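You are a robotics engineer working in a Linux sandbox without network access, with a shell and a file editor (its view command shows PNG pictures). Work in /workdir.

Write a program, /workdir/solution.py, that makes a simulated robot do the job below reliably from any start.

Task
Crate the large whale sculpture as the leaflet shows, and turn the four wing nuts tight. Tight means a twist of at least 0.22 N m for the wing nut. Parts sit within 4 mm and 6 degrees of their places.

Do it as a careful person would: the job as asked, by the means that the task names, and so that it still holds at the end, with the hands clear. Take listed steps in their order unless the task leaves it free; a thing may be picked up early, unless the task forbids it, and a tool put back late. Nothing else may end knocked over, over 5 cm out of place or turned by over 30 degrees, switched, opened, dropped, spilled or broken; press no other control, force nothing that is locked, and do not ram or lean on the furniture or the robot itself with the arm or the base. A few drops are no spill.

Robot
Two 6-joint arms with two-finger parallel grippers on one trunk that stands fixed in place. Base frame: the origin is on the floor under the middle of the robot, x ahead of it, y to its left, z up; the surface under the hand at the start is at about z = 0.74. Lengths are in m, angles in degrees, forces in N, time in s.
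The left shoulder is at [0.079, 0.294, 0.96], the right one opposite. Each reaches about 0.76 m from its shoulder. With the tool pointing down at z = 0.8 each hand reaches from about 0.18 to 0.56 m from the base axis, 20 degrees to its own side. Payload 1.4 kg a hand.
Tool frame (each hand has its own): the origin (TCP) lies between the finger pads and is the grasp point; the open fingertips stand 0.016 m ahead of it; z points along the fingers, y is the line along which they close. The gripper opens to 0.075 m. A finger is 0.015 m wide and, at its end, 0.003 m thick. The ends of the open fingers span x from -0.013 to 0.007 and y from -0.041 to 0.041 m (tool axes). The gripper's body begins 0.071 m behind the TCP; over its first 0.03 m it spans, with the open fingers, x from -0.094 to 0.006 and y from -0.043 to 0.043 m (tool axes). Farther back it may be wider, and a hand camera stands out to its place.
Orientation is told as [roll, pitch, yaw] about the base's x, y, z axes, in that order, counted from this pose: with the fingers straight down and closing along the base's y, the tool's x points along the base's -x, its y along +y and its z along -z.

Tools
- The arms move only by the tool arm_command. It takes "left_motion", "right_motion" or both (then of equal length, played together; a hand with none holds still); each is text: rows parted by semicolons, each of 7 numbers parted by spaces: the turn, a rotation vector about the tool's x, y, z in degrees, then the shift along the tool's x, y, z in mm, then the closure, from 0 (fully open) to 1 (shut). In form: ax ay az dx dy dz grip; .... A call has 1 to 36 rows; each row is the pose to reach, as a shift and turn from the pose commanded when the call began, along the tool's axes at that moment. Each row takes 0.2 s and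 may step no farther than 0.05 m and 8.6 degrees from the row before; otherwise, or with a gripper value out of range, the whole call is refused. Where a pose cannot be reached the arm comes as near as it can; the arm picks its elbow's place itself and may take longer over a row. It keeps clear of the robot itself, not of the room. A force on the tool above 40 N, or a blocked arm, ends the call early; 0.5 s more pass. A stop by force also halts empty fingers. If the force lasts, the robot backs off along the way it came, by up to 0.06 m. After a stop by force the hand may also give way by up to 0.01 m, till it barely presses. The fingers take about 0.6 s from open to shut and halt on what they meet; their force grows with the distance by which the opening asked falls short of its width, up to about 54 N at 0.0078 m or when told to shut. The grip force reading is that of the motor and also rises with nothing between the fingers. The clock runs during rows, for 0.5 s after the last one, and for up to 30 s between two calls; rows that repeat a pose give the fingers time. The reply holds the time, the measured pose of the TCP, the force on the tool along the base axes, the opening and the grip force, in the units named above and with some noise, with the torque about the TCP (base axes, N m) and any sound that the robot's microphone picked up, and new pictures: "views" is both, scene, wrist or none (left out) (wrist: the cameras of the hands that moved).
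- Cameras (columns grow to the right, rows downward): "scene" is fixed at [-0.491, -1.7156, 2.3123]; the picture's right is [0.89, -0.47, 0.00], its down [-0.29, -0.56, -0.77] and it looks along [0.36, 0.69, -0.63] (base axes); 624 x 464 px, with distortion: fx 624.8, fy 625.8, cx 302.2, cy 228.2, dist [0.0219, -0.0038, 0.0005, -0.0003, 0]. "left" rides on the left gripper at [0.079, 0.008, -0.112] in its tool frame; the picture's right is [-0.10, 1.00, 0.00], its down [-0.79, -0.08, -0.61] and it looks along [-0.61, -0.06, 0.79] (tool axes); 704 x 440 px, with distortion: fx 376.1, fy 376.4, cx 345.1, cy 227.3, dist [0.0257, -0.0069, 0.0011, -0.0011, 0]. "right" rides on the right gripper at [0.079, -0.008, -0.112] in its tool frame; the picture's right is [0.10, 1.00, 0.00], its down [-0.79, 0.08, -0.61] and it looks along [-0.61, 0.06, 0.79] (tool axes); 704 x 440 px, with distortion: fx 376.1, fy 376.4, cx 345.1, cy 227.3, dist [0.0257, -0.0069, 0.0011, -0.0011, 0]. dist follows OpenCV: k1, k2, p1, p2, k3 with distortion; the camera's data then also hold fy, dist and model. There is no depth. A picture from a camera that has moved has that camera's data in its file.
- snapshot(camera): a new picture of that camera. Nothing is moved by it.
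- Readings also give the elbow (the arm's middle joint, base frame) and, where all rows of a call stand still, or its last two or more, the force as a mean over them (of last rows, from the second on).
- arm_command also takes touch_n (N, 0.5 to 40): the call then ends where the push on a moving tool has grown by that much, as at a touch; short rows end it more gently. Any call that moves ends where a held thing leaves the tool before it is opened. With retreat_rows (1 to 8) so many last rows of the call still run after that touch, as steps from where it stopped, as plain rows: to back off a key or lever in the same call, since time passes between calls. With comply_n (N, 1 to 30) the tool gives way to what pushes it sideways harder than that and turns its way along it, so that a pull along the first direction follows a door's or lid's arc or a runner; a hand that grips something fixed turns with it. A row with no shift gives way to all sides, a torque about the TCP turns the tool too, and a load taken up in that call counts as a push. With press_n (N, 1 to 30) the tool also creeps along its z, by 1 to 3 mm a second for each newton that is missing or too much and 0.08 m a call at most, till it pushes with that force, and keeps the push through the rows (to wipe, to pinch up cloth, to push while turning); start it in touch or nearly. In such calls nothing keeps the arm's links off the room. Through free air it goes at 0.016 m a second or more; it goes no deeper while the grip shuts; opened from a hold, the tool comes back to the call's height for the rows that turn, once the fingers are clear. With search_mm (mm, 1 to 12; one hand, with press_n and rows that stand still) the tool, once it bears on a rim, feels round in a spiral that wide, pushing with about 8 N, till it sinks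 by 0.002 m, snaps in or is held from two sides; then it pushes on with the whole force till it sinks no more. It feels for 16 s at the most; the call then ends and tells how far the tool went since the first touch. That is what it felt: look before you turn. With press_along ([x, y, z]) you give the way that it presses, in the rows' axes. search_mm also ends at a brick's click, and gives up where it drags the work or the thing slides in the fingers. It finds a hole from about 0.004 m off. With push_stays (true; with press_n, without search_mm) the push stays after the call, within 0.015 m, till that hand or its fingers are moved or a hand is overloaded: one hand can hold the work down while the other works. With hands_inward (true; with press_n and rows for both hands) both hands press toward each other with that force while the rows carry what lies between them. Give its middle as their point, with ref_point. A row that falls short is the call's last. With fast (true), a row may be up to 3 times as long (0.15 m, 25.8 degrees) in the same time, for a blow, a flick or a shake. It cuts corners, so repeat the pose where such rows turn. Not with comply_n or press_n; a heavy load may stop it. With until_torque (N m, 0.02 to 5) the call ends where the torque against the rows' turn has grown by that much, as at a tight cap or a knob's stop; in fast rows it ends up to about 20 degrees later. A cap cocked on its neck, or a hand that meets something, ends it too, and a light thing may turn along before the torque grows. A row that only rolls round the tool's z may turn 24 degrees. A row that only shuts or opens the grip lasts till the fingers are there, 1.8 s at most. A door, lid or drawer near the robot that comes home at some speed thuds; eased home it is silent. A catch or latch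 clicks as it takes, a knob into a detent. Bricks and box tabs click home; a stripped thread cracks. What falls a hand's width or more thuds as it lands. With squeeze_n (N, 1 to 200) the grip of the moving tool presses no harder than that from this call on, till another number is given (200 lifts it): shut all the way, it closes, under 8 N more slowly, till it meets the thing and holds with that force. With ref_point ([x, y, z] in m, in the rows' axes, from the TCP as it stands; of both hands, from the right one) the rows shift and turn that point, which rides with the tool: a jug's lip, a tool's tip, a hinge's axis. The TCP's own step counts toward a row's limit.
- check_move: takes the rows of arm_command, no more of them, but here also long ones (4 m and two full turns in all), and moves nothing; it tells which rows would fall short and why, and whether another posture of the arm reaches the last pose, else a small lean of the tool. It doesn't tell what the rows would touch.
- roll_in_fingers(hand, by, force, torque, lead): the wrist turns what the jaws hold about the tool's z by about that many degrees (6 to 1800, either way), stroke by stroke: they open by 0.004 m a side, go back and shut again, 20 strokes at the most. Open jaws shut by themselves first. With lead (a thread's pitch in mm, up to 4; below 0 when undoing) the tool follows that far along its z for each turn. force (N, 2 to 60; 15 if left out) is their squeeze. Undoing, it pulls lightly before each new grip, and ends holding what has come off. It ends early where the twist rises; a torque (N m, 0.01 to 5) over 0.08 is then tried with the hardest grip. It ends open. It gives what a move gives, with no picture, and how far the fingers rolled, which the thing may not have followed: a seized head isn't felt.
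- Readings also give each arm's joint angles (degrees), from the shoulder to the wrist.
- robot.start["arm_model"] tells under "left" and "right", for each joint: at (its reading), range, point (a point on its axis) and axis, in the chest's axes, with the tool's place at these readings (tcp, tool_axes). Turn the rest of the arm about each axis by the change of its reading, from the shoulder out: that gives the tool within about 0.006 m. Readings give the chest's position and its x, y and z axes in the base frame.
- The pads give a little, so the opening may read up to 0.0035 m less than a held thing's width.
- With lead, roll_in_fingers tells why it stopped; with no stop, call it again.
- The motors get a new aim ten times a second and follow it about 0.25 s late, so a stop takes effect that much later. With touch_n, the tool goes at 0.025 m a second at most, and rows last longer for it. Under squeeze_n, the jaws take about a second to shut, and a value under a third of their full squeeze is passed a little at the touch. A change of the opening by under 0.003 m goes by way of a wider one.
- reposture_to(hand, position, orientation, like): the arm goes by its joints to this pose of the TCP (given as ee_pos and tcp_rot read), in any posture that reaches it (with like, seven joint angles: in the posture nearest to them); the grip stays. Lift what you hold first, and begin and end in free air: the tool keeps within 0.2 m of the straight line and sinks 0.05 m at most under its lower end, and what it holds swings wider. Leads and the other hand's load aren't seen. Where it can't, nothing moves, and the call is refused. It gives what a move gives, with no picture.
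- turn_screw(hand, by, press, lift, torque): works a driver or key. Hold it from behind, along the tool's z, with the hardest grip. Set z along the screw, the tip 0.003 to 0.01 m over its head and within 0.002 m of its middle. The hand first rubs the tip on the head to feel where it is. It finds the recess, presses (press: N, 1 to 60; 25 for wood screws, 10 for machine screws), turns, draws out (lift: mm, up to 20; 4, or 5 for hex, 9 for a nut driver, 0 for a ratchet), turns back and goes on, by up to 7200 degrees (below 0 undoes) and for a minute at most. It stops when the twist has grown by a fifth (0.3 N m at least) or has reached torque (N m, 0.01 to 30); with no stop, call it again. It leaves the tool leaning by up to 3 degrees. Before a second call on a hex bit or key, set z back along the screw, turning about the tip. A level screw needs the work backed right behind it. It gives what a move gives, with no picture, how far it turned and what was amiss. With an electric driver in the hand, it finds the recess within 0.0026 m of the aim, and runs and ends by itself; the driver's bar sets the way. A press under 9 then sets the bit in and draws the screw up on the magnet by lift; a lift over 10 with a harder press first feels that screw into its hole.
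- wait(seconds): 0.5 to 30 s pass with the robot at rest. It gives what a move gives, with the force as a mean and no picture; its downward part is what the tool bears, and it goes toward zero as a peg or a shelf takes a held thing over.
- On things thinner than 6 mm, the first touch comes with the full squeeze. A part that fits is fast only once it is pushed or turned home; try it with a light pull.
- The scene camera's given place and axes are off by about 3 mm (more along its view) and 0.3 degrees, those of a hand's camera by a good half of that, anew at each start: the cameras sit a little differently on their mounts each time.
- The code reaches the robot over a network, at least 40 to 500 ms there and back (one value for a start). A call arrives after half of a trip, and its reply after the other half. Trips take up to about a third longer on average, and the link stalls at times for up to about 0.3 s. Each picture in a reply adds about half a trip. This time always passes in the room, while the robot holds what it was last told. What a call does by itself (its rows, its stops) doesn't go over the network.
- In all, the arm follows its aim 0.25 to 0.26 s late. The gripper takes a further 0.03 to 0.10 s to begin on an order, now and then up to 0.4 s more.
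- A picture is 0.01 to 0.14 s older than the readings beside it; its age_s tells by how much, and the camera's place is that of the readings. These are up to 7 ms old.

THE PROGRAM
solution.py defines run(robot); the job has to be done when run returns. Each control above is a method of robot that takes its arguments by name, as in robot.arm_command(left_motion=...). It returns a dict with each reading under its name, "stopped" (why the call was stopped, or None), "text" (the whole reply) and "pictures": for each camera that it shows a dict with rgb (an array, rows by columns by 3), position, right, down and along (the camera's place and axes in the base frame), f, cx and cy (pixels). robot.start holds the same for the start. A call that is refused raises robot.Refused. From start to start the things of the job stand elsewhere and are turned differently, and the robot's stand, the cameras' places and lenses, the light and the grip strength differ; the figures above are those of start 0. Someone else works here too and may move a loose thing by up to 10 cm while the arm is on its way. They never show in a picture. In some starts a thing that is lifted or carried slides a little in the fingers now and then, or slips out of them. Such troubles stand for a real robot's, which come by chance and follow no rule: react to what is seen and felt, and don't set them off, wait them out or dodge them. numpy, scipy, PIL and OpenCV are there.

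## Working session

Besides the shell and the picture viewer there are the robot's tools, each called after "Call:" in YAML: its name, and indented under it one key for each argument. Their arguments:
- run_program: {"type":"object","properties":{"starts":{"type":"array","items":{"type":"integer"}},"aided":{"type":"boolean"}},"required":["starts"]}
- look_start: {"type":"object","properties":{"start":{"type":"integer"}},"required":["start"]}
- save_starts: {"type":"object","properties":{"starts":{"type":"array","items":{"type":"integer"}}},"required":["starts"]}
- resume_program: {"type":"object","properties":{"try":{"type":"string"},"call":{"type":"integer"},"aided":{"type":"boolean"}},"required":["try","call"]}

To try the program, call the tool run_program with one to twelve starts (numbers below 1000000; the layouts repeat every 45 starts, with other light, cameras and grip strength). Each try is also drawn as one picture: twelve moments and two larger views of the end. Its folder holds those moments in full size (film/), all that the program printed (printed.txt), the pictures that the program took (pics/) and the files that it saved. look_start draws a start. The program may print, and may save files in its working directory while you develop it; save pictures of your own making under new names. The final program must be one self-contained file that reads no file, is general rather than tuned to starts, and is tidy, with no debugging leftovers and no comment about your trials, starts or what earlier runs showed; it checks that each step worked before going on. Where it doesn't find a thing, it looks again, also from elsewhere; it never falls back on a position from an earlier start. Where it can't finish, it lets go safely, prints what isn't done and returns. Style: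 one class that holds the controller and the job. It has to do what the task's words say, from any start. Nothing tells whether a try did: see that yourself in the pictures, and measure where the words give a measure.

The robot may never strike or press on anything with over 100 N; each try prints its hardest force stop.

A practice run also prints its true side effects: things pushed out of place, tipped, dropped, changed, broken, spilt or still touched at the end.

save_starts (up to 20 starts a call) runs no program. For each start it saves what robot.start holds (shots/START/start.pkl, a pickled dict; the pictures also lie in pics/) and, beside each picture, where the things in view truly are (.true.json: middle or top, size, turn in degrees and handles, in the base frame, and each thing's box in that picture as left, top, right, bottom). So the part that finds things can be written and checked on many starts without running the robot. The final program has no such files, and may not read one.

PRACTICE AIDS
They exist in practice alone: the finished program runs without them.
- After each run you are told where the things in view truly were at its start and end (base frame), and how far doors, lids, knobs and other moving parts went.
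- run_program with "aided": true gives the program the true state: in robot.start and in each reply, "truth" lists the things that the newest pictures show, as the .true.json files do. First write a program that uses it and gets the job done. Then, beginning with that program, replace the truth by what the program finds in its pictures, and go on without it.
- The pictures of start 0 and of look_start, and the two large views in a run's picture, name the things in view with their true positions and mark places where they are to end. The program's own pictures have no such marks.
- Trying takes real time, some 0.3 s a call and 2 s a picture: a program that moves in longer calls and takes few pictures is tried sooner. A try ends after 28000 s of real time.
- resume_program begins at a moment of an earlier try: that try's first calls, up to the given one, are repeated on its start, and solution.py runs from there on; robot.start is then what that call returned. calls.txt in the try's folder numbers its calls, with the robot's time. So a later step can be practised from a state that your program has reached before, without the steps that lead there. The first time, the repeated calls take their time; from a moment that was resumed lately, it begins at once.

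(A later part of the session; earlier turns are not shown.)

```bash
cd /workdir && cat src/e_view.py src/f_arm.py
```

```text
# ---------------------------------------------------------------- pictures and the fitting of shapes to them

SWELL = 0.25 * MM           # how far a thing's rounded edges may seem to lie inside or outside its model


def make_view(picture):
    """A picture with its lens; T is to hold the camera's pose and free is 0 where the robot is in the way."""
    rgb = np.ascontiguousarray(picture["rgb"])
    free = np.zeros(rgb.shape[:2], np.uint8)
    free[3:-3, 3:-3] = 1
    return Record(f=np.array([picture["f"], picture.get("fy", picture["f"])]), c=np.array([picture["cx"], picture["cy"]]),
                  dist=np.array(picture.get("dist", np.zeros(5)), float), free=free, slopes={}, T=np.eye(4),
                  smooth=cv2.GaussianBlur(rgb.astype(np.float32), (0, 0), 0.7))


def pixels(view, points):
    """Pixels of points given in the camera's frame."""
    z = np.maximum(points[..., 2], 1e-3)
    x, y = np.clip(points[..., 0] / z, -1.6, 1.6), np.clip(points[..., 1] / z, -1.6, 1.6)
    k1, k2, p1, p2, k3 = view.dist
    r2 = x * x + y * y
    k = 1 + r2 * (k1 + r2 * (k2 + r2 * k3))
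    return np.stack([x * k + 2 * p1 * x * y + p2 * (r2 + 2 * x * x),
                     y * k + p1 * (r2 + 2 * y * y) + 2 * p2 * x * y], -1) * view.f + view.c


def project(view, points):
    return pixels(view, apply(inv(view.T), points))


def cells(view, uv):
    """Row and column of the nearest pixel, which is on the border for all that lies outside."""
    h, w = view.free.shape
    return np.clip(uv[..., 1] + 0.5, 0, h - 1).astype(int), np.clip(uv[..., 0] + 0.5, 0, w - 1).astype(int)


def sample(image, uv):
    """The image's values between its pixels; uv has two leading axes."""
    return cv2.remap(image, uv.astype(np.float32), None, cv2.INTER_LINEAR)


def silhouette(view, bodies, grow=0):
    """The mask of the convex hulls of some sets of points."""
    mask = np.zeros_like(view.free)
    for corners in bodies:
        corners = apply(inv(view.T), corners)
        if (corners[:, 2] > 0.015).all():
            cv2.fillConvexPoly(mask, cv2.convexHull(pixels(view, corners).round().astype(np.int32)), 1)
    return cv2.dilate(mask, cv2.getStructuringElement(cv2.MORPH_ELLIPSE, (2 * grow + 1, 2 * grow + 1)))


def visible_edges(view, shape, T, others=()):
    """The points and tangents, in the shape's frame, of the edges that neither it nor others [(shape, pose)] hide."""
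    points, tangents, keep = outline(shape, apply(inv(T), view.T[:3, 3]))
    keep = keep & (view.free[cells(view, project(view, apply(T, points)))] > 0)
    points, tangents = points[keep], tangents[keep]
    for other, P in [(shape, T), *others]:
        keep = ~hidden(other, apply(inv(P), view.T[:3, 3]), apply(inv(P) @ T, points))
        points, tangents = points[keep], tangents[keep]
    return points, tangents


def trace(view, points, tangents, T):
    """Pixels and unit normals in the picture of edge points in the frame T, and how long 1 mm of edge looks."""
    C = inv(view.T) @ T
    uv = pixels(view, apply(C, points))
    along = pixels(view, apply(C, points + tangents * MM)) - uv
    return uv, unit(along[..., ::-1] * (1, -1)), norm(along)


def slope_map(view, blur):
    """Edge strength from 0 to 255 for eight directions, each widened by blur pixels."""
    if blur not in view.slopes:
        image = np.sqrt(view.smooth + 4)
        gx, gy = (cv2.Sobel(image, -1, *d, scale=1 / 8) for d in ((1, 0), (0, 1)))
        xx, xy, yy = (cv2.transform(a * b, np.ones((1, 3))) for a, b in ((gx, gx), (gx, gy), (gy, gy)))
        size = np.sqrt((xx - yy) ** 2 + 4 * xy ** 2) + 1e-9
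        strength = 255 * size / (size + 0.04) * view.free
        kernel = cv2.getStructuringElement(cv2.MORPH_ELLIPSE, (2 * blur - 1, 2 * blur - 1))
        maps = []
        for a in np.arange(8) * np.pi / 4:
            match = np.maximum(((xx - yy) * float(np.cos(a)) + 2 * xy * float(np.sin(a))) / size, 0) ** 2
            match = cv2.dilate((match * match * strength).astype(np.uint8), kernel)
            maps.append(cv2.GaussianBlur(match, (0, 0), 0.3 + 0.6 * blur))
        view.slopes[blur] = np.stack(maps)
    return view.slopes[blur]


def edge_support(view, shape, tries, blur, mask=None, most=120):
    """For each pose in tries, the summed strength of the shape's edges and their number, as parts of all its edges."""
    every = max(1, (len(shape.edges) + len(shape.tubes)) // most)
    mask, strength, number = view.free if mask is None else mask, [], []
    for T in np.array_split(tries, 1 + len(tries) // 1000):
        points, tangents, facing = outline(shape, apply(inv(T), view.T[:3, 3]), every)
        uv, normals, _ = trace(view, points, tangents, T)
        direction = np.round(np.arctan2(normals[..., 1], normals[..., 0]) * 8 / np.pi).astype(int) % 8
        row, column = cells(view, uv)
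        seen = facing & (mask[row, column] > 0)
        total = np.maximum(facing.sum(1), 1)
        strength.append((slope_map(view, blur)[direction, row, column] * seen).sum(1) / 255 / total)
        number.append(seen.sum(1) / total)
    return np.concatenate(strength), np.concatenate(number)


def climb(score, T, cov, blurs, count=250):
    """Random search round T, from coarse to fine, for the pose with the best score(tries, blur)."""
    rng, best = np.random.default_rng(0), 0.0
    for blur in blurs:
        steps = rng.standard_normal((count, 6)) @ np.linalg.cholesky(cov + 1e-14 * np.eye(6)).T
        steps[0] = 0
        scores = score(nudge(T, steps), blur)
        elite = steps[np.argsort(-scores)[:count // 12]]
        T, best, cov = nudge(T, elite[0]), scores.max(), 0.6 * np.cov(elite.T) + 0.12 * cov
    return T, best


def nearest_edges(view, uv, normals, reach):
    """For each pixel, the offset along its normal of the most fitting edge, and that edge's weight."""
    steps = np.arange(-reach - 1.5, reach + 1.6, 0.5)
    line = uv[:, None] + normals[:, None] * steps[:, None]
    side = normals[:, None, ::-1] * (1, -1)
    profile = sum(sample(view.smooth, line + k * side) for k in (-1.2, 0, 1.2)) / 3
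    slope = norm(profile[:, 2:] - profile[:, :-2])
    strength = slope[:, 1:-1] * 10 / np.sqrt(profile[:, 2:-2].mean(2) + 10)
    peak = (slope[:, 1:-1] >= slope[:, :-2]) & (slope[:, 1:-1] > slope[:, 2:])
    weight = peak * view.free[cells(view, line[:, 2:-2])] * strength ** 2 / (strength ** 2 + 36)
    best, k = (weight * np.exp(-(steps[2:-2] / reach) ** 2)).argmax(1), np.arange(len(uv))
    a, b, c = slope[k, best], slope[k, best + 1], slope[k, best + 2]
    return steps[best + 2] + 0.25 * (a - c) / np.minimum(a - 2 * b + c, -1e-6) * peak[k, best], weight[k, best]


def pixel_jacobian(view, points, normals, T):
    """How far the pixels of points in the frame T move along their normals as T is nudged."""
    C = inv(view.T) @ T
    X = apply(C, points)
    g = np.c_[normals * view.f, -(normals * view.f * X[:, :2]).sum(1) / X[:, 2]] / X[:, 2:] @ C[:3, :3]
    return np.c_[g, np.cross(points, g)]


def fit_shape(views, shape, T, cov, others=(), reaches=(5, 3, 2, 2), start=None):
    """Fits the shape's pose to pictures; cov is how far T may be off. share is the part of the edges that was found."""
    prior, now = np.linalg.inv(cov), T if start is None else start
    for reach in reaches:
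        matches = []
        for view in views:
            points, tangents = visible_edges(view, shape, now, others)
            if len(points) >= 6:
                uv, normals, length = trace(view, points, tangents, now)
                gap, weight = nearest_edges(view, uv, normals, reach)
                size = np.minimum(length * shape.pitch / 4, 1)
                matches.append((view, points, normals, uv + normals * gap[:, None], weight, size))
        if not matches:
            return Record(T=T, info=np.zeros((6, 6)), share=0.0, seen=0.0)
        weight, size = (np.concatenate([m[k] for m in matches]) for k in (4, 5))
        outward = (np.vstack([m[1] for m in matches]) - shape.middle) / shape.half
        for _ in range(4):
            miss = np.concatenate([((found - project(v, apply(now, p))) * n).sum(1) for v, p, n, found, *_ in matches])
            J = np.vstack([pixel_jacobian(v, p, n, now) for v, p, n, *_ in matches])
            J = np.c_[J, miss, J[:, :3] * outward * SWELL]
            A = J.T @ (J * (size * weight / (1 + (miss / (0.3 * reach)) ** 2) ** 2)[:, None])
            A = A[:7, :7] - A[:7, 7:] @ np.linalg.solve(A[7:, 7:] + np.eye(3), A[7:, :7])
            info = A[:6, :6]
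            now = nudge(now, np.linalg.solve(info + prior, A[:6, 6] - prior @ offset(T, now)))
    good = (np.abs(miss) < 1.2) * np.minimum(weight * 2, 1)
    return Record(T=now, info=info, share=(good * size).sum() / size.sum(), seen=size.sum())


def tints(view):
    """Red and blue against green, as logarithms, and the brightness."""
    image = np.log(cv2.GaussianBlur(view.smooth, (0, 0), 1.0) + 6)
    return image[..., 0] - image[..., 1], image[..., 2] - image[..., 1], image[..., 1]


# ---------------------------------------------------------------- the arms

LIMITS = np.radians([[-142, 167], [-82, 112], [32, 169], [-82, 82], [8, 172], [-115, 115]]).T   # where it follows truly
STIFFNESS = np.array([80.0, 80.0, 80.0, 12.0, 10.0, 10.0])       # N m a radian
# An arm's errors, as (expected, standard deviation): each joint's offset, a share that changes from posture to posture,
# its play, its give per N m and its play under weight; then the nudge of the arm's root and that of its tool.
ERRORS = [(np.zeros(6), np.radians([1.0, 1.0, 1.0, 3.0, 3.0, 3.0])),
          (np.zeros(6), np.radians([0.08, 0.08, 0.08, 0.12, 0.12, 0.12])),
          (np.radians([0.11, 0.05, 0.03, 0.03, 0.03, 0.03]), np.radians(np.full(6, 0.04))),
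          (np.radians([0.0, 0.04, 0.04, 0.4, 0.3, 0.3]), np.radians([0.001, 0.03, 0.05, 0.15, 0.2, 0.2])),
          (np.radians([0.0, 0.0, 0.0, 0.1, 0.14, 0.05]), np.radians([0.001, 0.001, 0.001, 0.1, 0.06, 0.06])),
          (np.zeros(6), np.r_[np.array([10, 10, 5]) * MM, np.radians([0.3, 0.3, 0.3])]),
          (np.zeros(6), np.r_[np.full(3, 2.5 * MM), np.radians([0.25, 0.25, 0.25])])]
ARM_STATES = 6 * len(ERRORS)
LOCAL, ROOT, TOOL = slice(6, 12), slice(30, 36), slice(36, 42)


def about(axis, angle):
    T = np.zeros(np.shape(angle) + (4, 4))
    i, j = (axis + 1) % 3, (axis + 2) % 3
    T[..., axis, axis] = T[..., 3, 3] = 1
    T[..., i, i] = T[..., j, j] = np.cos(angle)
    T[..., j, i] = np.sin(angle)
    T[..., i, j] = -T[..., j, i]
    return T


def shoulder(side):
    return np.array([0.06, -0.3 * side, 0.96])


def chain(side, q):
    """The frames after each joint and the tool's, in the robot's frame; side is 1 on the right and -1 on the left."""
    steps = ((shoulder(side), 2, side), ((0.02, 0, 0), 1, 1), ((0, 0, 0.264), 1, 1), ((-0.06, 0, 0.245), 1, 1),
             ((0, 0, 0.074), 0, side), ((0, 0, 0), 1, 1))
    frames = [np.eye(4)]
    for k, (step, axis, sign) in enumerate(steps):
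        joint = about(axis, sign * q[..., k])
        joint[..., :3, 3] = step
        frames.append(frames[-1] @ joint)
    return frames[1:] + [frames[-1] @ pose((0.044, 0.1663 * side, 0), np.array([[1, 0, 0], [0, 0, side], [0, -side, 0]]))]


def joint_axes(side, frames):
    """Each joint's point and direction."""
    axes = [sign * F[..., :3, axis] for F, axis, sign in zip(frames, (2, 1, 1, 1, 0, 1), (side, 1, 1, 1, side, 1))]
    return np.stack([F[..., :3, 3] for F in frames[:6]], -2), np.stack(axes, -2)


def jacobian(side, frames):
    """How the joints nudge the tool, in its own axes."""
    points, axes = joint_axes(side, frames)
    R, p = frames[6][:3, :3], frames[6][:3, 3]
    return np.vstack([(np.cross(axes, p - points) @ R).T, (axes @ R).T])


def joints_for(side, T):
    """The joint angles that put the tool at T; the elbow is straight where T is out of reach."""
    w = apply(T, (-0.044, 0, -0.1663)) - shoulder(side)
    q1 = np.arctan2(w[..., 1], w[..., 0])
    z = (about(2, -q1) @ T)[..., :3, 2]
    q5 = np.arccos(np.clip(side * z[..., 1], -1, 1))
    pitch = wrap(np.arctan2(z[..., 0], z[..., 2]) - np.pi / 2) + np.pi / 2
    out, up = np.hypot(w[..., 0], w[..., 1]) - 0.02 - 0.074 * np.sin(pitch), w[..., 2] - 0.074 * np.cos(pitch)
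    upper, fore = 0.264, np.hypot(0.06, 0.245)
    bend = np.arccos(np.clip((out ** 2 + up ** 2 - upper ** 2 - fore ** 2) / (2 * upper * fore), -1, 1))
    q2 = np.arctan2(out, up) - np.arctan2(fore * np.sin(bend), upper + fore * np.cos(bend))
    q3 = bend + np.arctan2(0.06, 0.245)
    x = (about(0, -side * q5) @ about(1, -pitch) @ about(2, -q1) @ T)[..., :3, 0]
    return np.stack([side * q1, q2, q3, pitch - q2 - q3, q5, np.arctan2(-x[..., 2], x[..., 0])], -1)


def within_range(side, q):
    """The posture within the joints' range that puts the tool nearest to where q puts it."""
    goal, weights = chain(side, q)[6], np.repeat([1 / MM, 5 / DEG], 3)
    q, held = q.copy(), np.zeros(6, bool)
    while (beyond := np.clip(q, *LIMITS) - q).any():
        worst = np.abs(beyond).argmax()
        q[worst], held[worst] = np.clip(q, *LIMITS)[worst], True
        for _ in range(3):
            frames = chain(side, q)
            A = (jacobian(side, frames) * weights[:, None])[:, ~held]
            q[~held] += np.linalg.solve(A.T @ A + 100 * np.eye(A.shape[1]), A.T @ (offset(frames[6], goal) * weights))
    return q


def weight_torques(side, frames, load=0.0):
    """The torque on each joint from the arm's own weight and from a load in newtons."""
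    points, axes = joint_axes(side, frames)
    links = (points[..., 1:4, :] + points[..., 2:5, :]) / 2
    places = [*np.moveaxis(links, -2, 0), points[..., 4, :], apply(frames[6], (-0.035, 0, -0.1)), frames[6][..., :3, 3]]
    torques = 0
    for place, newtons, last in zip(places, (12.8, 8.8, 4.4, 3.4, 7.8, load), (1, 2, 3, 4, 5, 5)):
        arm = place[..., None, :] - points
        torques = torques + newtons * (arm[..., 0] * axes[..., 1] - arm[..., 1] * axes[..., 0]) * (np.arange(6) <= last)
    return torques


def friction(side, q):
    """How far each moving joint trails its aim; the shoulder's friction grows with its load."""
    load = abs(weight_torques(side, chain(side, q))[1])
    return np.radians([0.18, 0.12 + 0.055 * load, 0.33, 0.26, 0.22, 0.28])


def strain(q, margin=2):
    """How awkward a posture is: infinite beyond the joints' range, and growing toward its ends."""
    room = np.minimum(q - LIMITS[0], LIMITS[1] - q) / DEG
    cost = (np.maximum(1 - room / (10, 10, 18, 7, 30, 10), 0) ** 2).sum(-1)
    return np.where(room.min(-1) > margin, cost, np.inf)


def finger_bodies(width):
    """The corners of the convex pieces of the fingers and of the gripper's body, in the tool's frame."""
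    pieces = ([(6.5, 16, 0, 3), (-5, 16, 0, 3), (-29, -10, 0.5, 7), (7, -10, 0.5, 7)],
              [(7, -10, 0.5, 7), (-29, -10, 0.5, 7), (-55, -36, 1.5, 17), (-55, -61, 2, 25), (8.5, -61, 2, 25), (8, -51, 2, 25)],
              [(-55, -36, 1.5, 17), (-96, -51, 2, 25), (-96, -61, 2, 25), (-55, -61, 2, 25)])
    bodies = [np.array([(x, s * (width / MM / 2 + y), z) for x, z, *faces in piece for y in faces]) * MM
              for piece in pieces for s in (1, -1)]
    return bodies + [np.array([(x, y, z) for x in (7, -97) for y in (-half, half) for z in levels]) * MM
                     for half, levels in ((43, (-71, -86)), (37, (-61, -71)))]


def fingertip_shape():
    """The outline of the open fingers' ends as the hand's camera sees it."""
    pieces = block(rectangle(100, 90, -45), -86, -80)
    for s in (1, -1):
        line = np.array([(7, 44.6, -10), (6.5, 40.3, 16.5), (6.5, 37.5, 16), (-4.5, 37.5, 16), (-27, 37.5, -10)]) * (1, s, 1)
        pieces += [piece for a, b in zip(line, line[1:]) for piece in edge(a, b, EX, -EZ)]
    return make_shape(pieces, 1.5)


def tool_turn(heading, tilt, yaw=0.0):
    """The tool's axes when it leans by tilt toward the heading and is rolled by yaw; all in degrees."""
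    return turn(EZ * heading * DEG) @ turn(EY * -tilt * DEG) @ turn(EZ * yaw * DEG) * (-1, 1, -1)


def lookouts(side):
    """Postures well above the bench from which to search it."""
    poses = [pose(shoulder(side) + (radius, 0, height), tool_turn(0, tilt, yaw)) for radius in (0.26, 0.34, 0.42, 0.5)
             for height in (0.0, 0.07, 0.14) for tilt in (-12, 4, 20, 35) for yaw in (-70, -35, 0, 35, 70)]
    postures = joints_for(side, np.array(poses))
    postures = postures[strain(postures) < 0.3]
    return np.concatenate([postures + np.eye(6)[0] * heading * DEG for heading in range(-60, 70, 14)])


def hand_balls(side):
    """Balls that cover the hand: middle, radius and the finger (1, -1, or 0 for none) that each moves with."""
    balls = []
    for z, edge_x, thick in ((14.4, -6.5, 3.2), (9, -11.5, 4), (2, -18, 5), (-7, -26, 6.5), (-19, -38, 11), (-33, -52, 17),
                             (-48, -80, 24)):
        r = thick / 2
        for x in np.linspace(7 - r, edge_x + r, int((7 - edge_x - thick) / max(4.5, 1.4 * r)) + 2):
            balls += [(x, s * r, z, r, s) for s in (1, -1)]
    balls += [(x, y, -73, 15, 0) for x in (-4, -30, -57, -84) for y in (-32, -11, 11, 32)]
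    balls += [(-46, 0, z, 34, 0) for z in (-110, -145, -180)] + [(x, -4 * side, -119, 8, 0) for x in (0, 20, 40, 58)]
    return np.array(balls + [(83, -8 * side, -118, 17, 0)]) * (MM, MM, MM, MM, 1)


def spread_hand(balls, width):
    """Middles and radii of the hand's balls at an opening."""
    return balls[:, :3] + np.multiply.outer(width, balls[:, 4:] * EY / 2), balls[:, 3]


def arm_balls(side, frames):
    """Middles and radii of balls that cover the wrist and the forearm."""
    elbow, wrist = frames[2][..., :3, 3], frames[3][..., :3, 3]
    middles = [apply(frames[4], (-0.07, 0.0, 0.0)), frames[4][..., :3, 3]]
    middles += [wrist + (elbow - wrist) * k / 4 for k in range(5)]
    return np.stack(middles, -2), np.array([48, 38, 42, 38, 38, 38, 48]) * MM
```

```bash
cd /workdir && sed -n 1,380p src/g_job.py
```

```text
# ---------------------------------------------------------------- the controller and the job

BENCH = np.array([[-260, -600], [268, 580]]) * MM       # where the loose parts may lie
OPEN = 0.075
STANDOFF = 0.035                                        # how far back along the fingers a grasp begins
PLAY = 0.011                                            # how much wider than a part the fingers come to it
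PARKED = np.radians([-8, -22, 106, 78, 90, 0])
AROUND_NUT = 0.052                                      # the opening at which the fingers pass round a nut's wings
TIGHT = 0.4                                             # N m beyond a nut's running twist; the job asks for 0.22
ROLL = 12 * DEG                                         # how far a flat part leans as it is fed into its seat
# How it is fed in by its two low corners: the rows that each stage takes; the corners' heights, their gaps to the side wall
# and the first one's gap to the end wall (mm); the share of the roll; the first one's push on the end wall, on the side wall
# and downward, and the second one's on the side wall and downward (N).
DIP = np.array([(0, 6.0, 14.0, 3, 3.0, 2.5, 1.0, 0.0, 0.0, 0.0, 0.0, 0.0),
                (2, 2.0, 10.0, 3, 3.0, 2.5, 1.0, 0.0, 0.0, 0.0, 0.0, 0.0),
                (2, -1.5, 7.0, 3, 3.0, 2.5, 1.0, 0.0, 0.0, 0.8, 0.0, 0.0),
                (1, -1.5, 7.0, 3, 3.0, 2.5, 1.0, 0.0, 0.0, 0.8, 0.0, 0.0),
                (2, -3.5, 5.5, 0, 2.5, 2.5, 1.0, 0.0, 1.8, 0.8, 0.0, 0.0),
                (1, -3.5, 5.5, 0, 2.5, 2.5, 1.0, 0.0, 1.8, 0.8, 0.0, 0.0),
                (2, -4.0, 5.0, 0, 2.5, 2.5, 1.0, 0.0, 0.6, 1.2, 0.0, 0.0),
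                (2, -4.0, 5.0, 0, 2.5, 0.0, 1.0, 1.8, 0.4, 0.4, 0.0, 0.0),
                (1, -4.0, 5.0, 0, 2.5, 0.0, 1.0, 1.8, 0.4, 0.4, 0.0, 0.0),
                (3, -4.0, -1.5, 0, 2.5, 0.0, 1.0, 0.8, 0.4, 0.6, 0.0, 0.6),
                (2, -4.0, -3.5, 0, 0.0, 0.0, 1.0, 0.4, 0.4, 0.6, 1.5, 0.7),
                (1, -4.0, -3.5, 0, 0.0, 0.0, 1.0, 0.4, 0.4, 0.6, 1.5, 0.7),
                (3, -6.0, -6.0, 0, 0.0, 0.0, 0.5, 0.0, 0.4, 1.0, 0.4, 1.0),
                (3, -12.0, -12.0, 0, 0.0, 0.0, 0.0, 0.0, 0.0, 0.7, 0.0, 0.7),
                (1, -12.0, -12.0, 0, 0.0, 0.0, 0.0, 0.0, 0.0, 0.7, 0.0, 0.7)])


class Crater:
    def __init__(self, robot):
        self.robot, self.kit, self.room, self.stand = robot, make_kit(), room_shape(), stand_shape()
        self.steps = make_steps(self.kit)
        self.arms = [Record(name=name, side=side, at=k * ARM_STATES, balls=hand_balls(side), q=None, play=np.zeros(6),
                            sag=np.zeros(6), grip=0.0, held=None, mat=None, lookouts=lookouts(side))
                     for k, (name, side) in enumerate((("left", -1), ("right", 1)))]
        self.left, self.right = self.arms
        self.x = np.tile(np.concatenate([mean for mean, _ in ERRORS]), 2)
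        self.P = np.diag(np.tile(np.concatenate([sd for _, sd in ERRORS]), 2) ** 2)
        for axis, (where, doubt) in enumerate(((0.46, 0.07), (-0.07, 0.08), (0.74 - TABLE * MM, 0.004))):
            both = [arm.at + ROOT.start + axis for arm in self.arms]
            self.x[both] = -where
            self.P[np.ix_(both, both)] += doubt ** 2
        self.things, self.ghosts = [], []
        self.base = self.add_thing(self.kit.base, pose(), np.zeros((6, 6)))
        self.read(robot.start)
        for arm in self.arms:
            arm.aim = chain(arm.side, arm.q)[6]
            self.find_mount(arm, robot.start["pictures"][arm.name])

    # ------------------------------------------------------------ readings and the filter

    def call(self, control, **arguments):
        reply = getattr(self.robot, control)(**arguments)
        self.read(reply)
        return reply

    def read(self, reply):
        """Takes in the readings; the joint angles are rounded, so the tool's pose is used to refine them."""
        for arm in self.arms:
            q = np.radians(np.delete(reply[arm.name + "_joint angles"], 2))
            R = Rotation.from_euler("xyz", reply[arm.name + "_tcp_rot"], degrees=True).as_matrix() * (-1, 1, -1)
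            frames = chain(arm.side, q)
            weights = np.repeat([1 / (0.05 * MM), 1 / (0.03 * DEG)], 3)
            A = np.vstack([jacobian(arm.side, frames) * weights[:, None], np.eye(6) * weights[3]])
            miss = offset(frames[6], pose(reply[arm.name + "_ee_pos"], R)) * weights
            q = q + np.linalg.lstsq(A, np.r_[miss, np.zeros(6)], rcond=None)[0]
            if arm.q is not None:
                self.note_motion(arm, q - arm.q)
            arm.q, arm.width = q, reply[arm.name + "_gripper_width"]
            arm.force = np.array(reply.get(arm.name + "_mean force", reply[arm.name + "_wrist_force"]))
            arm.torque = np.array(reply[arm.name + "_torque"])

    def note_motion(self, arm, step):
        """The joints' play is taken up against the motion, and what held only for the last posture fades."""
        step = np.where(np.abs(step) > 0.06 * DEG, step, 0)
        arm.play = np.clip(arm.play - step / (0.3 * DEG), -1, 1)
        keep, local = np.exp(-norm(step) / (40 * DEG)), np.arange(LOCAL.start, LOCAL.stop) + arm.at
        self.x[local] *= keep
        self.P[local] *= keep
        self.P[:, local] *= keep
        self.P[local, local] += (1 - keep ** 2) * ERRORS[1][1] ** 2

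    def add_thing(self, part, T, cov):
        thing = Record(part=part, at=len(self.P), arm=None, seat=None, lost=False)
        self.P = np.pad(self.P, (0, 6))
        self.things.append(thing)
        self.reset(thing, T, cov)
        return thing

    def reset(self, thing, T, cov, arm=None):
        """Forgets what was known of the thing's pose; T is in the tool's frame if an arm holds it."""
        own = slice(thing.at, thing.at + 6)
        self.P[own], self.P[:, own] = 0, 0
        self.P[own, own] = cov
        thing.T, thing.arm = T, arm

    def joint_errors(self, arm, q):
        """How far the joints are from their readings, and what each of the filter's terms adds to that."""
        torque = weight_torques(arm.side, chain(arm.side, q), arm.held.part.weight if arm.held else 0.0)
        terms = np.stack(np.broadcast_arrays(1.0, 1.0, arm.play, torque, np.tanh(torque / 0.05)), -2)
        return (terms * self.x[arm.at:arm.at + ROOT.start].reshape(5, 6)).sum(-2), terms

    def root(self, arm):
        errors = self.x[arm.at:][ROOT]
        return shifted(swung(pose(), errors[3:], shoulder(arm.side)), errors[:3])

    def frames(self, arm, q=None):
        """The true frames of the arm's joints and of its tool at the readings q."""
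        q = arm.q if q is None else q
        root = self.root(arm)
        frames = [root @ F for F in chain(arm.side, q + self.joint_errors(arm, q)[0])]
        return frames[:6] + [nudge(frames[6], self.x[arm.at:][TOOL])]

    def tool(self, arm, q=None):
        return self.frames(arm, q)[6]

    def readings_for(self, arm, T):
        """The readings at which the tool is truly at T; not finite where it cannot get there."""
        q = joints_for(arm.side, inv(self.root(arm)) @ T @ inv(nudge(pose(), self.x[arm.at:][TOOL])))
        return q - self.joint_errors(arm, q)[0]

    def tool_jacobian(self, arm):
        """How the filter's state nudges the tool, in its own axes."""
        frames, H = self.frames(arm), np.zeros((6, len(self.P)))
        own = H[:, arm.at:arm.at + ARM_STATES]
        own[:, :ROOT.start] = np.tile(jacobian(arm.side, frames), 5) * self.joint_errors(arm, arm.q)[1].ravel()
        own[:, ROOT] = adjoint(inv(frames[6]) @ pose(frames[0][:3, 3]))
        own[:, TOOL] = np.eye(6)
        return H

    def where(self, thing):
        return self.tool(thing.arm) @ thing.T if thing.arm else thing.T

    def sight_jacobian(self, arm, thing):
        """How the filter's state nudges the thing as the arm's camera sees it, in the thing's axes."""
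        H = np.zeros((6, len(self.P)))
        H[:, thing.at:thing.at + 6] = np.eye(6)
        if thing.arm is not arm:
            H -= adjoint(inv(self.where(thing)) @ self.tool(arm)) @ self.tool_jacobian(arm)
            if thing.arm:
                H += adjoint(inv(thing.T)) @ self.tool_jacobian(thing.arm)
        return H

    def update(self, H, S, step, info):
        """The Kalman update for a sighting whose nudge had the covariance S and came out as step."""
        gain = np.linalg.solve(S, H @ self.P).T
        change = gain @ step
        self.P = self.P - gain @ (S - np.linalg.inv(np.linalg.inv(S) + info)) @ gain.T
        self.P = (self.P + self.P.T) / 2
        self.x = self.x + change[:len(self.x)]
        for thing in self.things:
            thing.T = nudge(thing.T, change[thing.at:thing.at + 6])

    # ------------------------------------------------------------ seeing

    def find_mount(self, arm, picture):
        """Finds where the camera sits on the hand from the open fingers in its picture."""
        u, _, v = np.linalg.svd(np.c_[picture["right"], picture["down"], picture["along"]])
        view, shape, doubt = make_view(picture), fingertip_shape(), spread(2.2, 0.01)
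        view.T = inv(arm.aim) @ pose(picture["position"], u @ v)
        start = climb(lambda tries, blur: self.support([view], shape, tries, blur), pose(), doubt, (6, 4, 2, 1))[0]
        fit = fit_shape([view], shape, pose(), doubt, (), (4, 3, 2), start)
        arm.mount = view.T = inv(fit.T) @ view.T if fit.share > 0.7 else view.T
        arm.lens = Record(f=view.f, c=view.c, dist=view.dist, free=view.free & 1 - silhouette(view, finger_bodies(0), 12))

    def picture(self, arm):
        """A new view from the arm's camera, with the robot's own parts masked."""
        for _ in range(4):
            before = np.array([a.q for a in self.arms])
            reply = self.call("arm_command", views="wrist", **{arm.name + "_motion": f"0 0 0 0 0 0 {arm.grip:.3f}"})
            if np.abs([a.q for a in self.arms] - before).max() < 0.2 * DEG:
                break
        view = make_view(reply["pictures"][arm.name])
        view.arm = arm
        view.T = self.tool(arm) @ arm.mount
        bodies = [apply(self.tool(arm), corners) for corners in finger_bodies(arm.width)]
        view.free &= 1 - silhouette(view, bodies, 5)
        other = self.other(arm)
        middles, radii = self.balls(other, other.q, other.width)
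        view.free &= 1 - silhouette(view, middles[:, None] + radii[:, None, None] * CUBE * 0.85, 6)
        return view

    def other(self, arm):
        return self.right if arm is self.left else self.left

    def scenery(self, *but):
        return [(t.part.shape, self.where(t)) for t in self.things if not any(t is b for b in but)]

    def track(self, view, thing, least=0.6, start=None):
        """Fits a thing to the newest view; if enough of its edges are there, the filter learns from it."""
        arm, shape = view.arm, thing.part.shape
        view.T = self.tool(arm) @ arm.mount
        T, others, H = self.where(thing), self.scenery(thing), self.sight_jacobian(arm, thing)
        S = H @ self.P @ H.T + spread(0.08, 0.03)
        points, tangents = visible_edges(view, shape, T, others)
        if len(points) < 12:
            return Record(found=False, share=0.0, seen=0.0)
        J = pixel_jacobian(view, points, trace(view, points, tangents, T)[1], T)
        doubt = np.sqrt(((J @ S) * J).sum(1).mean())
        fits = [fit_shape([view], shape, T, S, others, (5, 3, 2, 2) if doubt > 1 else (3, 2, 2), start)]
        if start is None and fits[0].share < 0.92:
            cov = 4 * S + spread(0.3, 0.03)
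            sizes, ways = np.linalg.eigh(np.linalg.cholesky(cov).T @ J.T @ J @ np.linalg.cholesky(cov) / len(J))
            ways = (np.linalg.cholesky(cov) @ ways / np.sqrt(np.maximum(sizes, 1))).T[-3:]
            starts = [nudge(T, way * pixels_off) for way in ways for pixels_off in (3, -3)]
            mask = view.free & 1 - self.cover(view, thing)
            blurs = [blur for blur in (8, 4, 2) if blur < 3 * max(doubt, 0.7)] + [1]
            starts.append(climb(lambda tries, blur: self.support([view], shape, tries, blur, [mask]), T, cov, blurs)[0])
            fits += [fit_shape([view], shape, T, cov, others, (3, 2, 2), start) for start in starts]
        for fit in fits:
            fit.step = offset(T, fit.T)
            fit.surprise = fit.step @ np.linalg.solve(S, fit.step)
        fit = max(fits, key=lambda f: f.share - 0.001 * f.surprise)
        fit.found = fit.share > least + 0.002 * fit.surprise and fit.seen > 10
        if fit.found:
            if fit.surprise > 25:
                self.doubt(arm, thing, fit.surprise / 12)
                return self.track(view, thing, least, fit.T)
            info = fit.info * min(1.0, (100 / fit.seen) ** 0.5) * fit.share ** 6
            self.update(H, S, fit.step, info @ np.linalg.inv(np.eye(6) + spread(0.05, 0.02) @ info))
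        return fit

    def doubt(self, arm, thing, factor):
        """Widens the filter's doubt about an arm and a thing after a sighting that it did not expect."""
        scale = np.ones(len(self.P))
        scale[arm.at:arm.at + ARM_STATES] = scale[thing.at:thing.at + 6] = factor ** 0.5
        self.P = self.P * np.outer(scale, scale)

    def cover(self, view, thing):
        """The mask of the things that are nearer to the camera than this one, or stand on it."""
        eye = view.T[:3, 3]
        far = np.inf if thing is self.base else norm(apply(self.where(thing), thing.part.shape.middle) - eye)
        bodies = [apply(T, corners) for shape, T in self.scenery(thing, self.base) for corners in shape.corners]
        return silhouette(view, [body for body in bodies if norm(body.mean(0) - eye) < far])

    @staticmethod
    def support(views, shape, tries, blur, masks=None):
        """How well the views bear out the shape's edges at each of the poses in tries."""
        found = [edge_support(v, shape, tries, blur, masks and masks[k]) for k, v in enumerate(views)]
        strength, number = np.sum(found, 0)
        return strength / (number + 0.25)

    def colours(self, view):
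        """Masks of the bench's green mat and of the parts' colours, judged against the mat's own tint."""
        if not hasattr(view, "masks"):
            red, blue, light = tints(view)
            green = (red < -0.04) & (blue < 0.06) & (light > 3.6) & (view.free > 0)
            if green.sum() > 20000 or view.arm.mat is None:
                view.arm.mat = [np.median(image[green]) for image in (red, blue, light)]
            red, blue, light = red - view.arm.mat[0], blue - view.arm.mat[1], light - view.arm.mat[2]
            masks = dict(mat=(red < 0.09) & (blue < 0.1) & (light > -1.0) & (light < 0.5),
                         wood=(red > 0.14) & (blue < 0.1) & (red < 0.95), red=red > 0.62,
                         grey=(red > 0.08) & (red < 0.5) & (blue > -0.08 + 0.2 * red))
            view.masks = {name: mask.astype(np.uint8) & view.free for name, mask in masks.items()}
            view.masks["mat"] = cv2.erode(view.masks["mat"], np.ones((5, 5), np.uint8))
        return view.masks

    def detect(self, views, part, rests, area, count=1, but=(), level=TABLE * MM):
        """Searches the views for parts of one kind that rest in the area and are not yet known; the best come first."""
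        shape, others = part.shape, self.scenery(*but)
        pitch = float(np.clip(norm(shape.half) / 12, 3.5 * MM, 7 * MM))
        bodies = [apply(P, corners) for s, P in others for corners in s.corners if level < 0 or s is not self.kit.base.shape]
        blank = [view.free & 1 - silhouette(view, bodies, 1) for view in views]
        tries = []
        for rest in rests:
            reach = norm(apply(rest, np.vstack(shape.corners))[:, :2]).max()
            period = part.period if rest is part.rests[0] else 2 * np.pi
            yaws = np.arange(0, period, np.clip(1.5 * pitch / reach, 3 * DEG, 15 * DEG))
            tries.append(self.plausible(views, blank, part, grid(area, pitch, level), about(2, yaws) @ rest))
        tries = np.concatenate(tries)
        scores = np.zeros((len(views), len(tries)))
        for k, (view, mask) in enumerate(zip(views, blank)):
            own = self.colour_votes([view], [mask], part, apply(tries, shape.core[:10]))[0] > 0.45
            if own.any():
                strength, number = edge_support(view, shape, tries[own], 3, mask, 60)
                scores[k, own] = (strength - 0.3 * number) / (number + 0.3)
        total, found = (np.maximum(scores, 0) ** 2).sum(0), []
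        for _ in range(4 * count + 6 if len(tries) else 0):
            best = total.argmax()
            if total[best] < 0.01 or sum(fit.share > 0.85 for fit in found) >= count:
                break
            T, k = tries[best], scores[:, best].argmax()
            total[norm(offset(T, tries) / np.repeat([2.5 * pitch, 0.5], 3)) < 1] = 0
            fit = self.rate(views, blank, part, self.refine(views[k], part, T, pitch, others, blank[k]), others)
            rivals = [f for f in found if distance(shape, apply(inv(f.T) @ fit.T, shape.core)).min() < 1 * MM]
            if fit.share > 0.78 and fit.merit > max([8] + [f.merit for f in rivals]):
                found = [f for f in found if not any(f is rival for rival in rivals)] + [fit]
                if fit.share > 0.85:
                    total[distance(shape, apply(inv(fit.T) @ tries, shape.core[:8])).min(1) < 4 * MM] = 0
        return sorted(found, key=lambda f: -f.merit)[:count]

    def colour_votes(self, views, blank, part, points):
        """For sets of points within a part: the best share of its colour in any view, and the worst share of mat."""
        votes = []
        for view, mask in zip(views, blank):
            at = cells(view, project(view, points))
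            masks = self.colours(view)
            votes.append([(masks[part.colour][at] & mask[at]).mean(-1), masks["mat"][at].mean(-1)])
        return np.max(votes, 0)

    def plausible(self, views, blank, part, places, turns):
        """The poses, of all turns at all places, at which the pictures show the part's colour."""
        core = apply(turns, part.shape.core)
        central = core[0, np.argmin(norm(core[0, :, :2]))] * EZ
        ring = central + np.c_[circle(0.25 * part.shape.half[:2].min(), n=5), np.zeros(5)]
        coloured, mat = self.colour_votes(views, blank, part, places[:, None] + ring)
        places = places[(coloured > 0.1) & (mat < 0.7)]
        tries = []
        for T, points in zip(turns, core):
            left = places
            for count, least, most in ((5, 0.3, 0.5), (16, 0.5, 0.26)):
                coloured, mat = self.colour_votes(views, blank, part, left[:, None] + points[:count])
                left = left[(coloured > least) & (mat < most)]
            tries.append(shifted(T, left))
        return np.concatenate(tries)

    def refine(self, view, part, T, pitch, others, mask):
        """Fits a rough find to a view."""
        shape = part.shape
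        swing = min(pitch / norm(shape.half[:2]) / DEG, 12)
        cov = spread(np.array([pitch / MM, pitch / MM, 1.0]), np.array([0.3, 0.3, swing]), T[:3, :3].T)
        start = climb(lambda tries, blur: self.support([view], shape, tries, blur, [mask]), T, cov, (2, 1), 120)[0]
        return fit_shape([view], shape, T, 2 * cov, others, (3, 2, 2), start).T

    def rate(self, views, blank, part, T, others):
        """Weighs what all views say for the pose T and for those that look nearly like it, and gives the best."""
        shape, cov, fits = part.shape, spread(2.2, 0.7), []
        for view, mask in zip(views, blank):
            if len(visible_edges(view, shape, T, others)[0]) > 25:
                start = climb(lambda tries, blur: self.support([view], shape, tries, blur, [mask]), T, cov, (3, 1), 100)[0]
                near = max((fit_shape([view], shape, T, cov, others, (3, 2), s) for s in (start, T)), key=lambda f: f.share)
                fits.append([fit_shape([view], shape, near.T @ guise, cov, others, (2,)) for guise in part.guises])
        if not fits:
            return Record(T=T, merit=0.0, share=0.0, lead=0.0)
        seen, share = np.moveaxis([[(f.seen, f.share) for f in row] for row in fits], -1, 0)
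        merits = (seen * (share - 0.6)).sum(0)
        k = merits.argmax()
        weights = seen[:, k] * share[:, k] ** 6 + 1e-9
        T = T @ part.guises[k]
        T = nudge(T, weights @ offset(T, np.array([row[k].T for row in fits])) / weights.sum())
        return Record(T=T, merit=merits[k], share=seen[:, k] @ share[:, k] / (seen[:, k].sum() + 1),
                      lead=merits[k] - np.delete(merits, k).max(initial=0))

    @staticmethod
    def resting(T, shift_mm, turn_deg):
        """The covariance of a thing that rests on something level."""
        return spread(np.array([shift_mm, shift_mm, 0.4]), np.array([0.25, 0.25, turn_deg]), T[:3, :3].T)

    def find_base(self, view):
        """Searches one view for the base while the arm's errors are still unknown."""
        shape, H = self.kit.base.shape, self.sight_jacobian(view.arm, self.base)
        S = H @ self.P @ H.T + spread(1, 0.1)
        tries = nudge(pose(), np.random.default_rng(0).standard_normal((30000, 6)) @ np.linalg.cholesky(S).T * 1.1)
        coloured, mat = self.colour_votes([view], [view.free], self.kit.base, apply(tries, PLATE_POINTS))
        tries = tries[(coloured > 0.35) & (mat < 0.15)]
        if not len(tries):
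            return False
        scores = self.support([view], shape, tries, 8)
        near = np.linalg.inv(np.linalg.inv(S) + np.linalg.inv(spread(np.array([8, 8, 15]), np.array([3, 3, 3]))))
        fits = []
        for _ in range(10):
            T = tries[scores.argmax()]
            scores[norm(tries[:, :2, 3] - T[:2, 3]) < 12 * MM] = 0
            start = climb(lambda tries, blur: self.support([view], shape, tries, blur), T, near, (6, 4, 3, 2))[0]
            fits.append(fit_shape([view], shape, pose(), S, (), (6, 4, 3, 2, 2), start))
        best = max(fits, key=lambda f: f.share * f.seen / (f.seen + 100))
        return best.seen > 200 and self.track(view, self.base, 0.6, best.T).found

    # ------------------------------------------------------------ keeping clear

    def balls(self, arm, q, width, held=False):
        """Balls that cover the hand and forearm at the readings q, with points on what the hand holds."""
        frames = self.frames(arm, q)
        local, radii = spread_hand(arm.balls, width)
        if held and arm.held:
            shape = arm.held.part.shape
```

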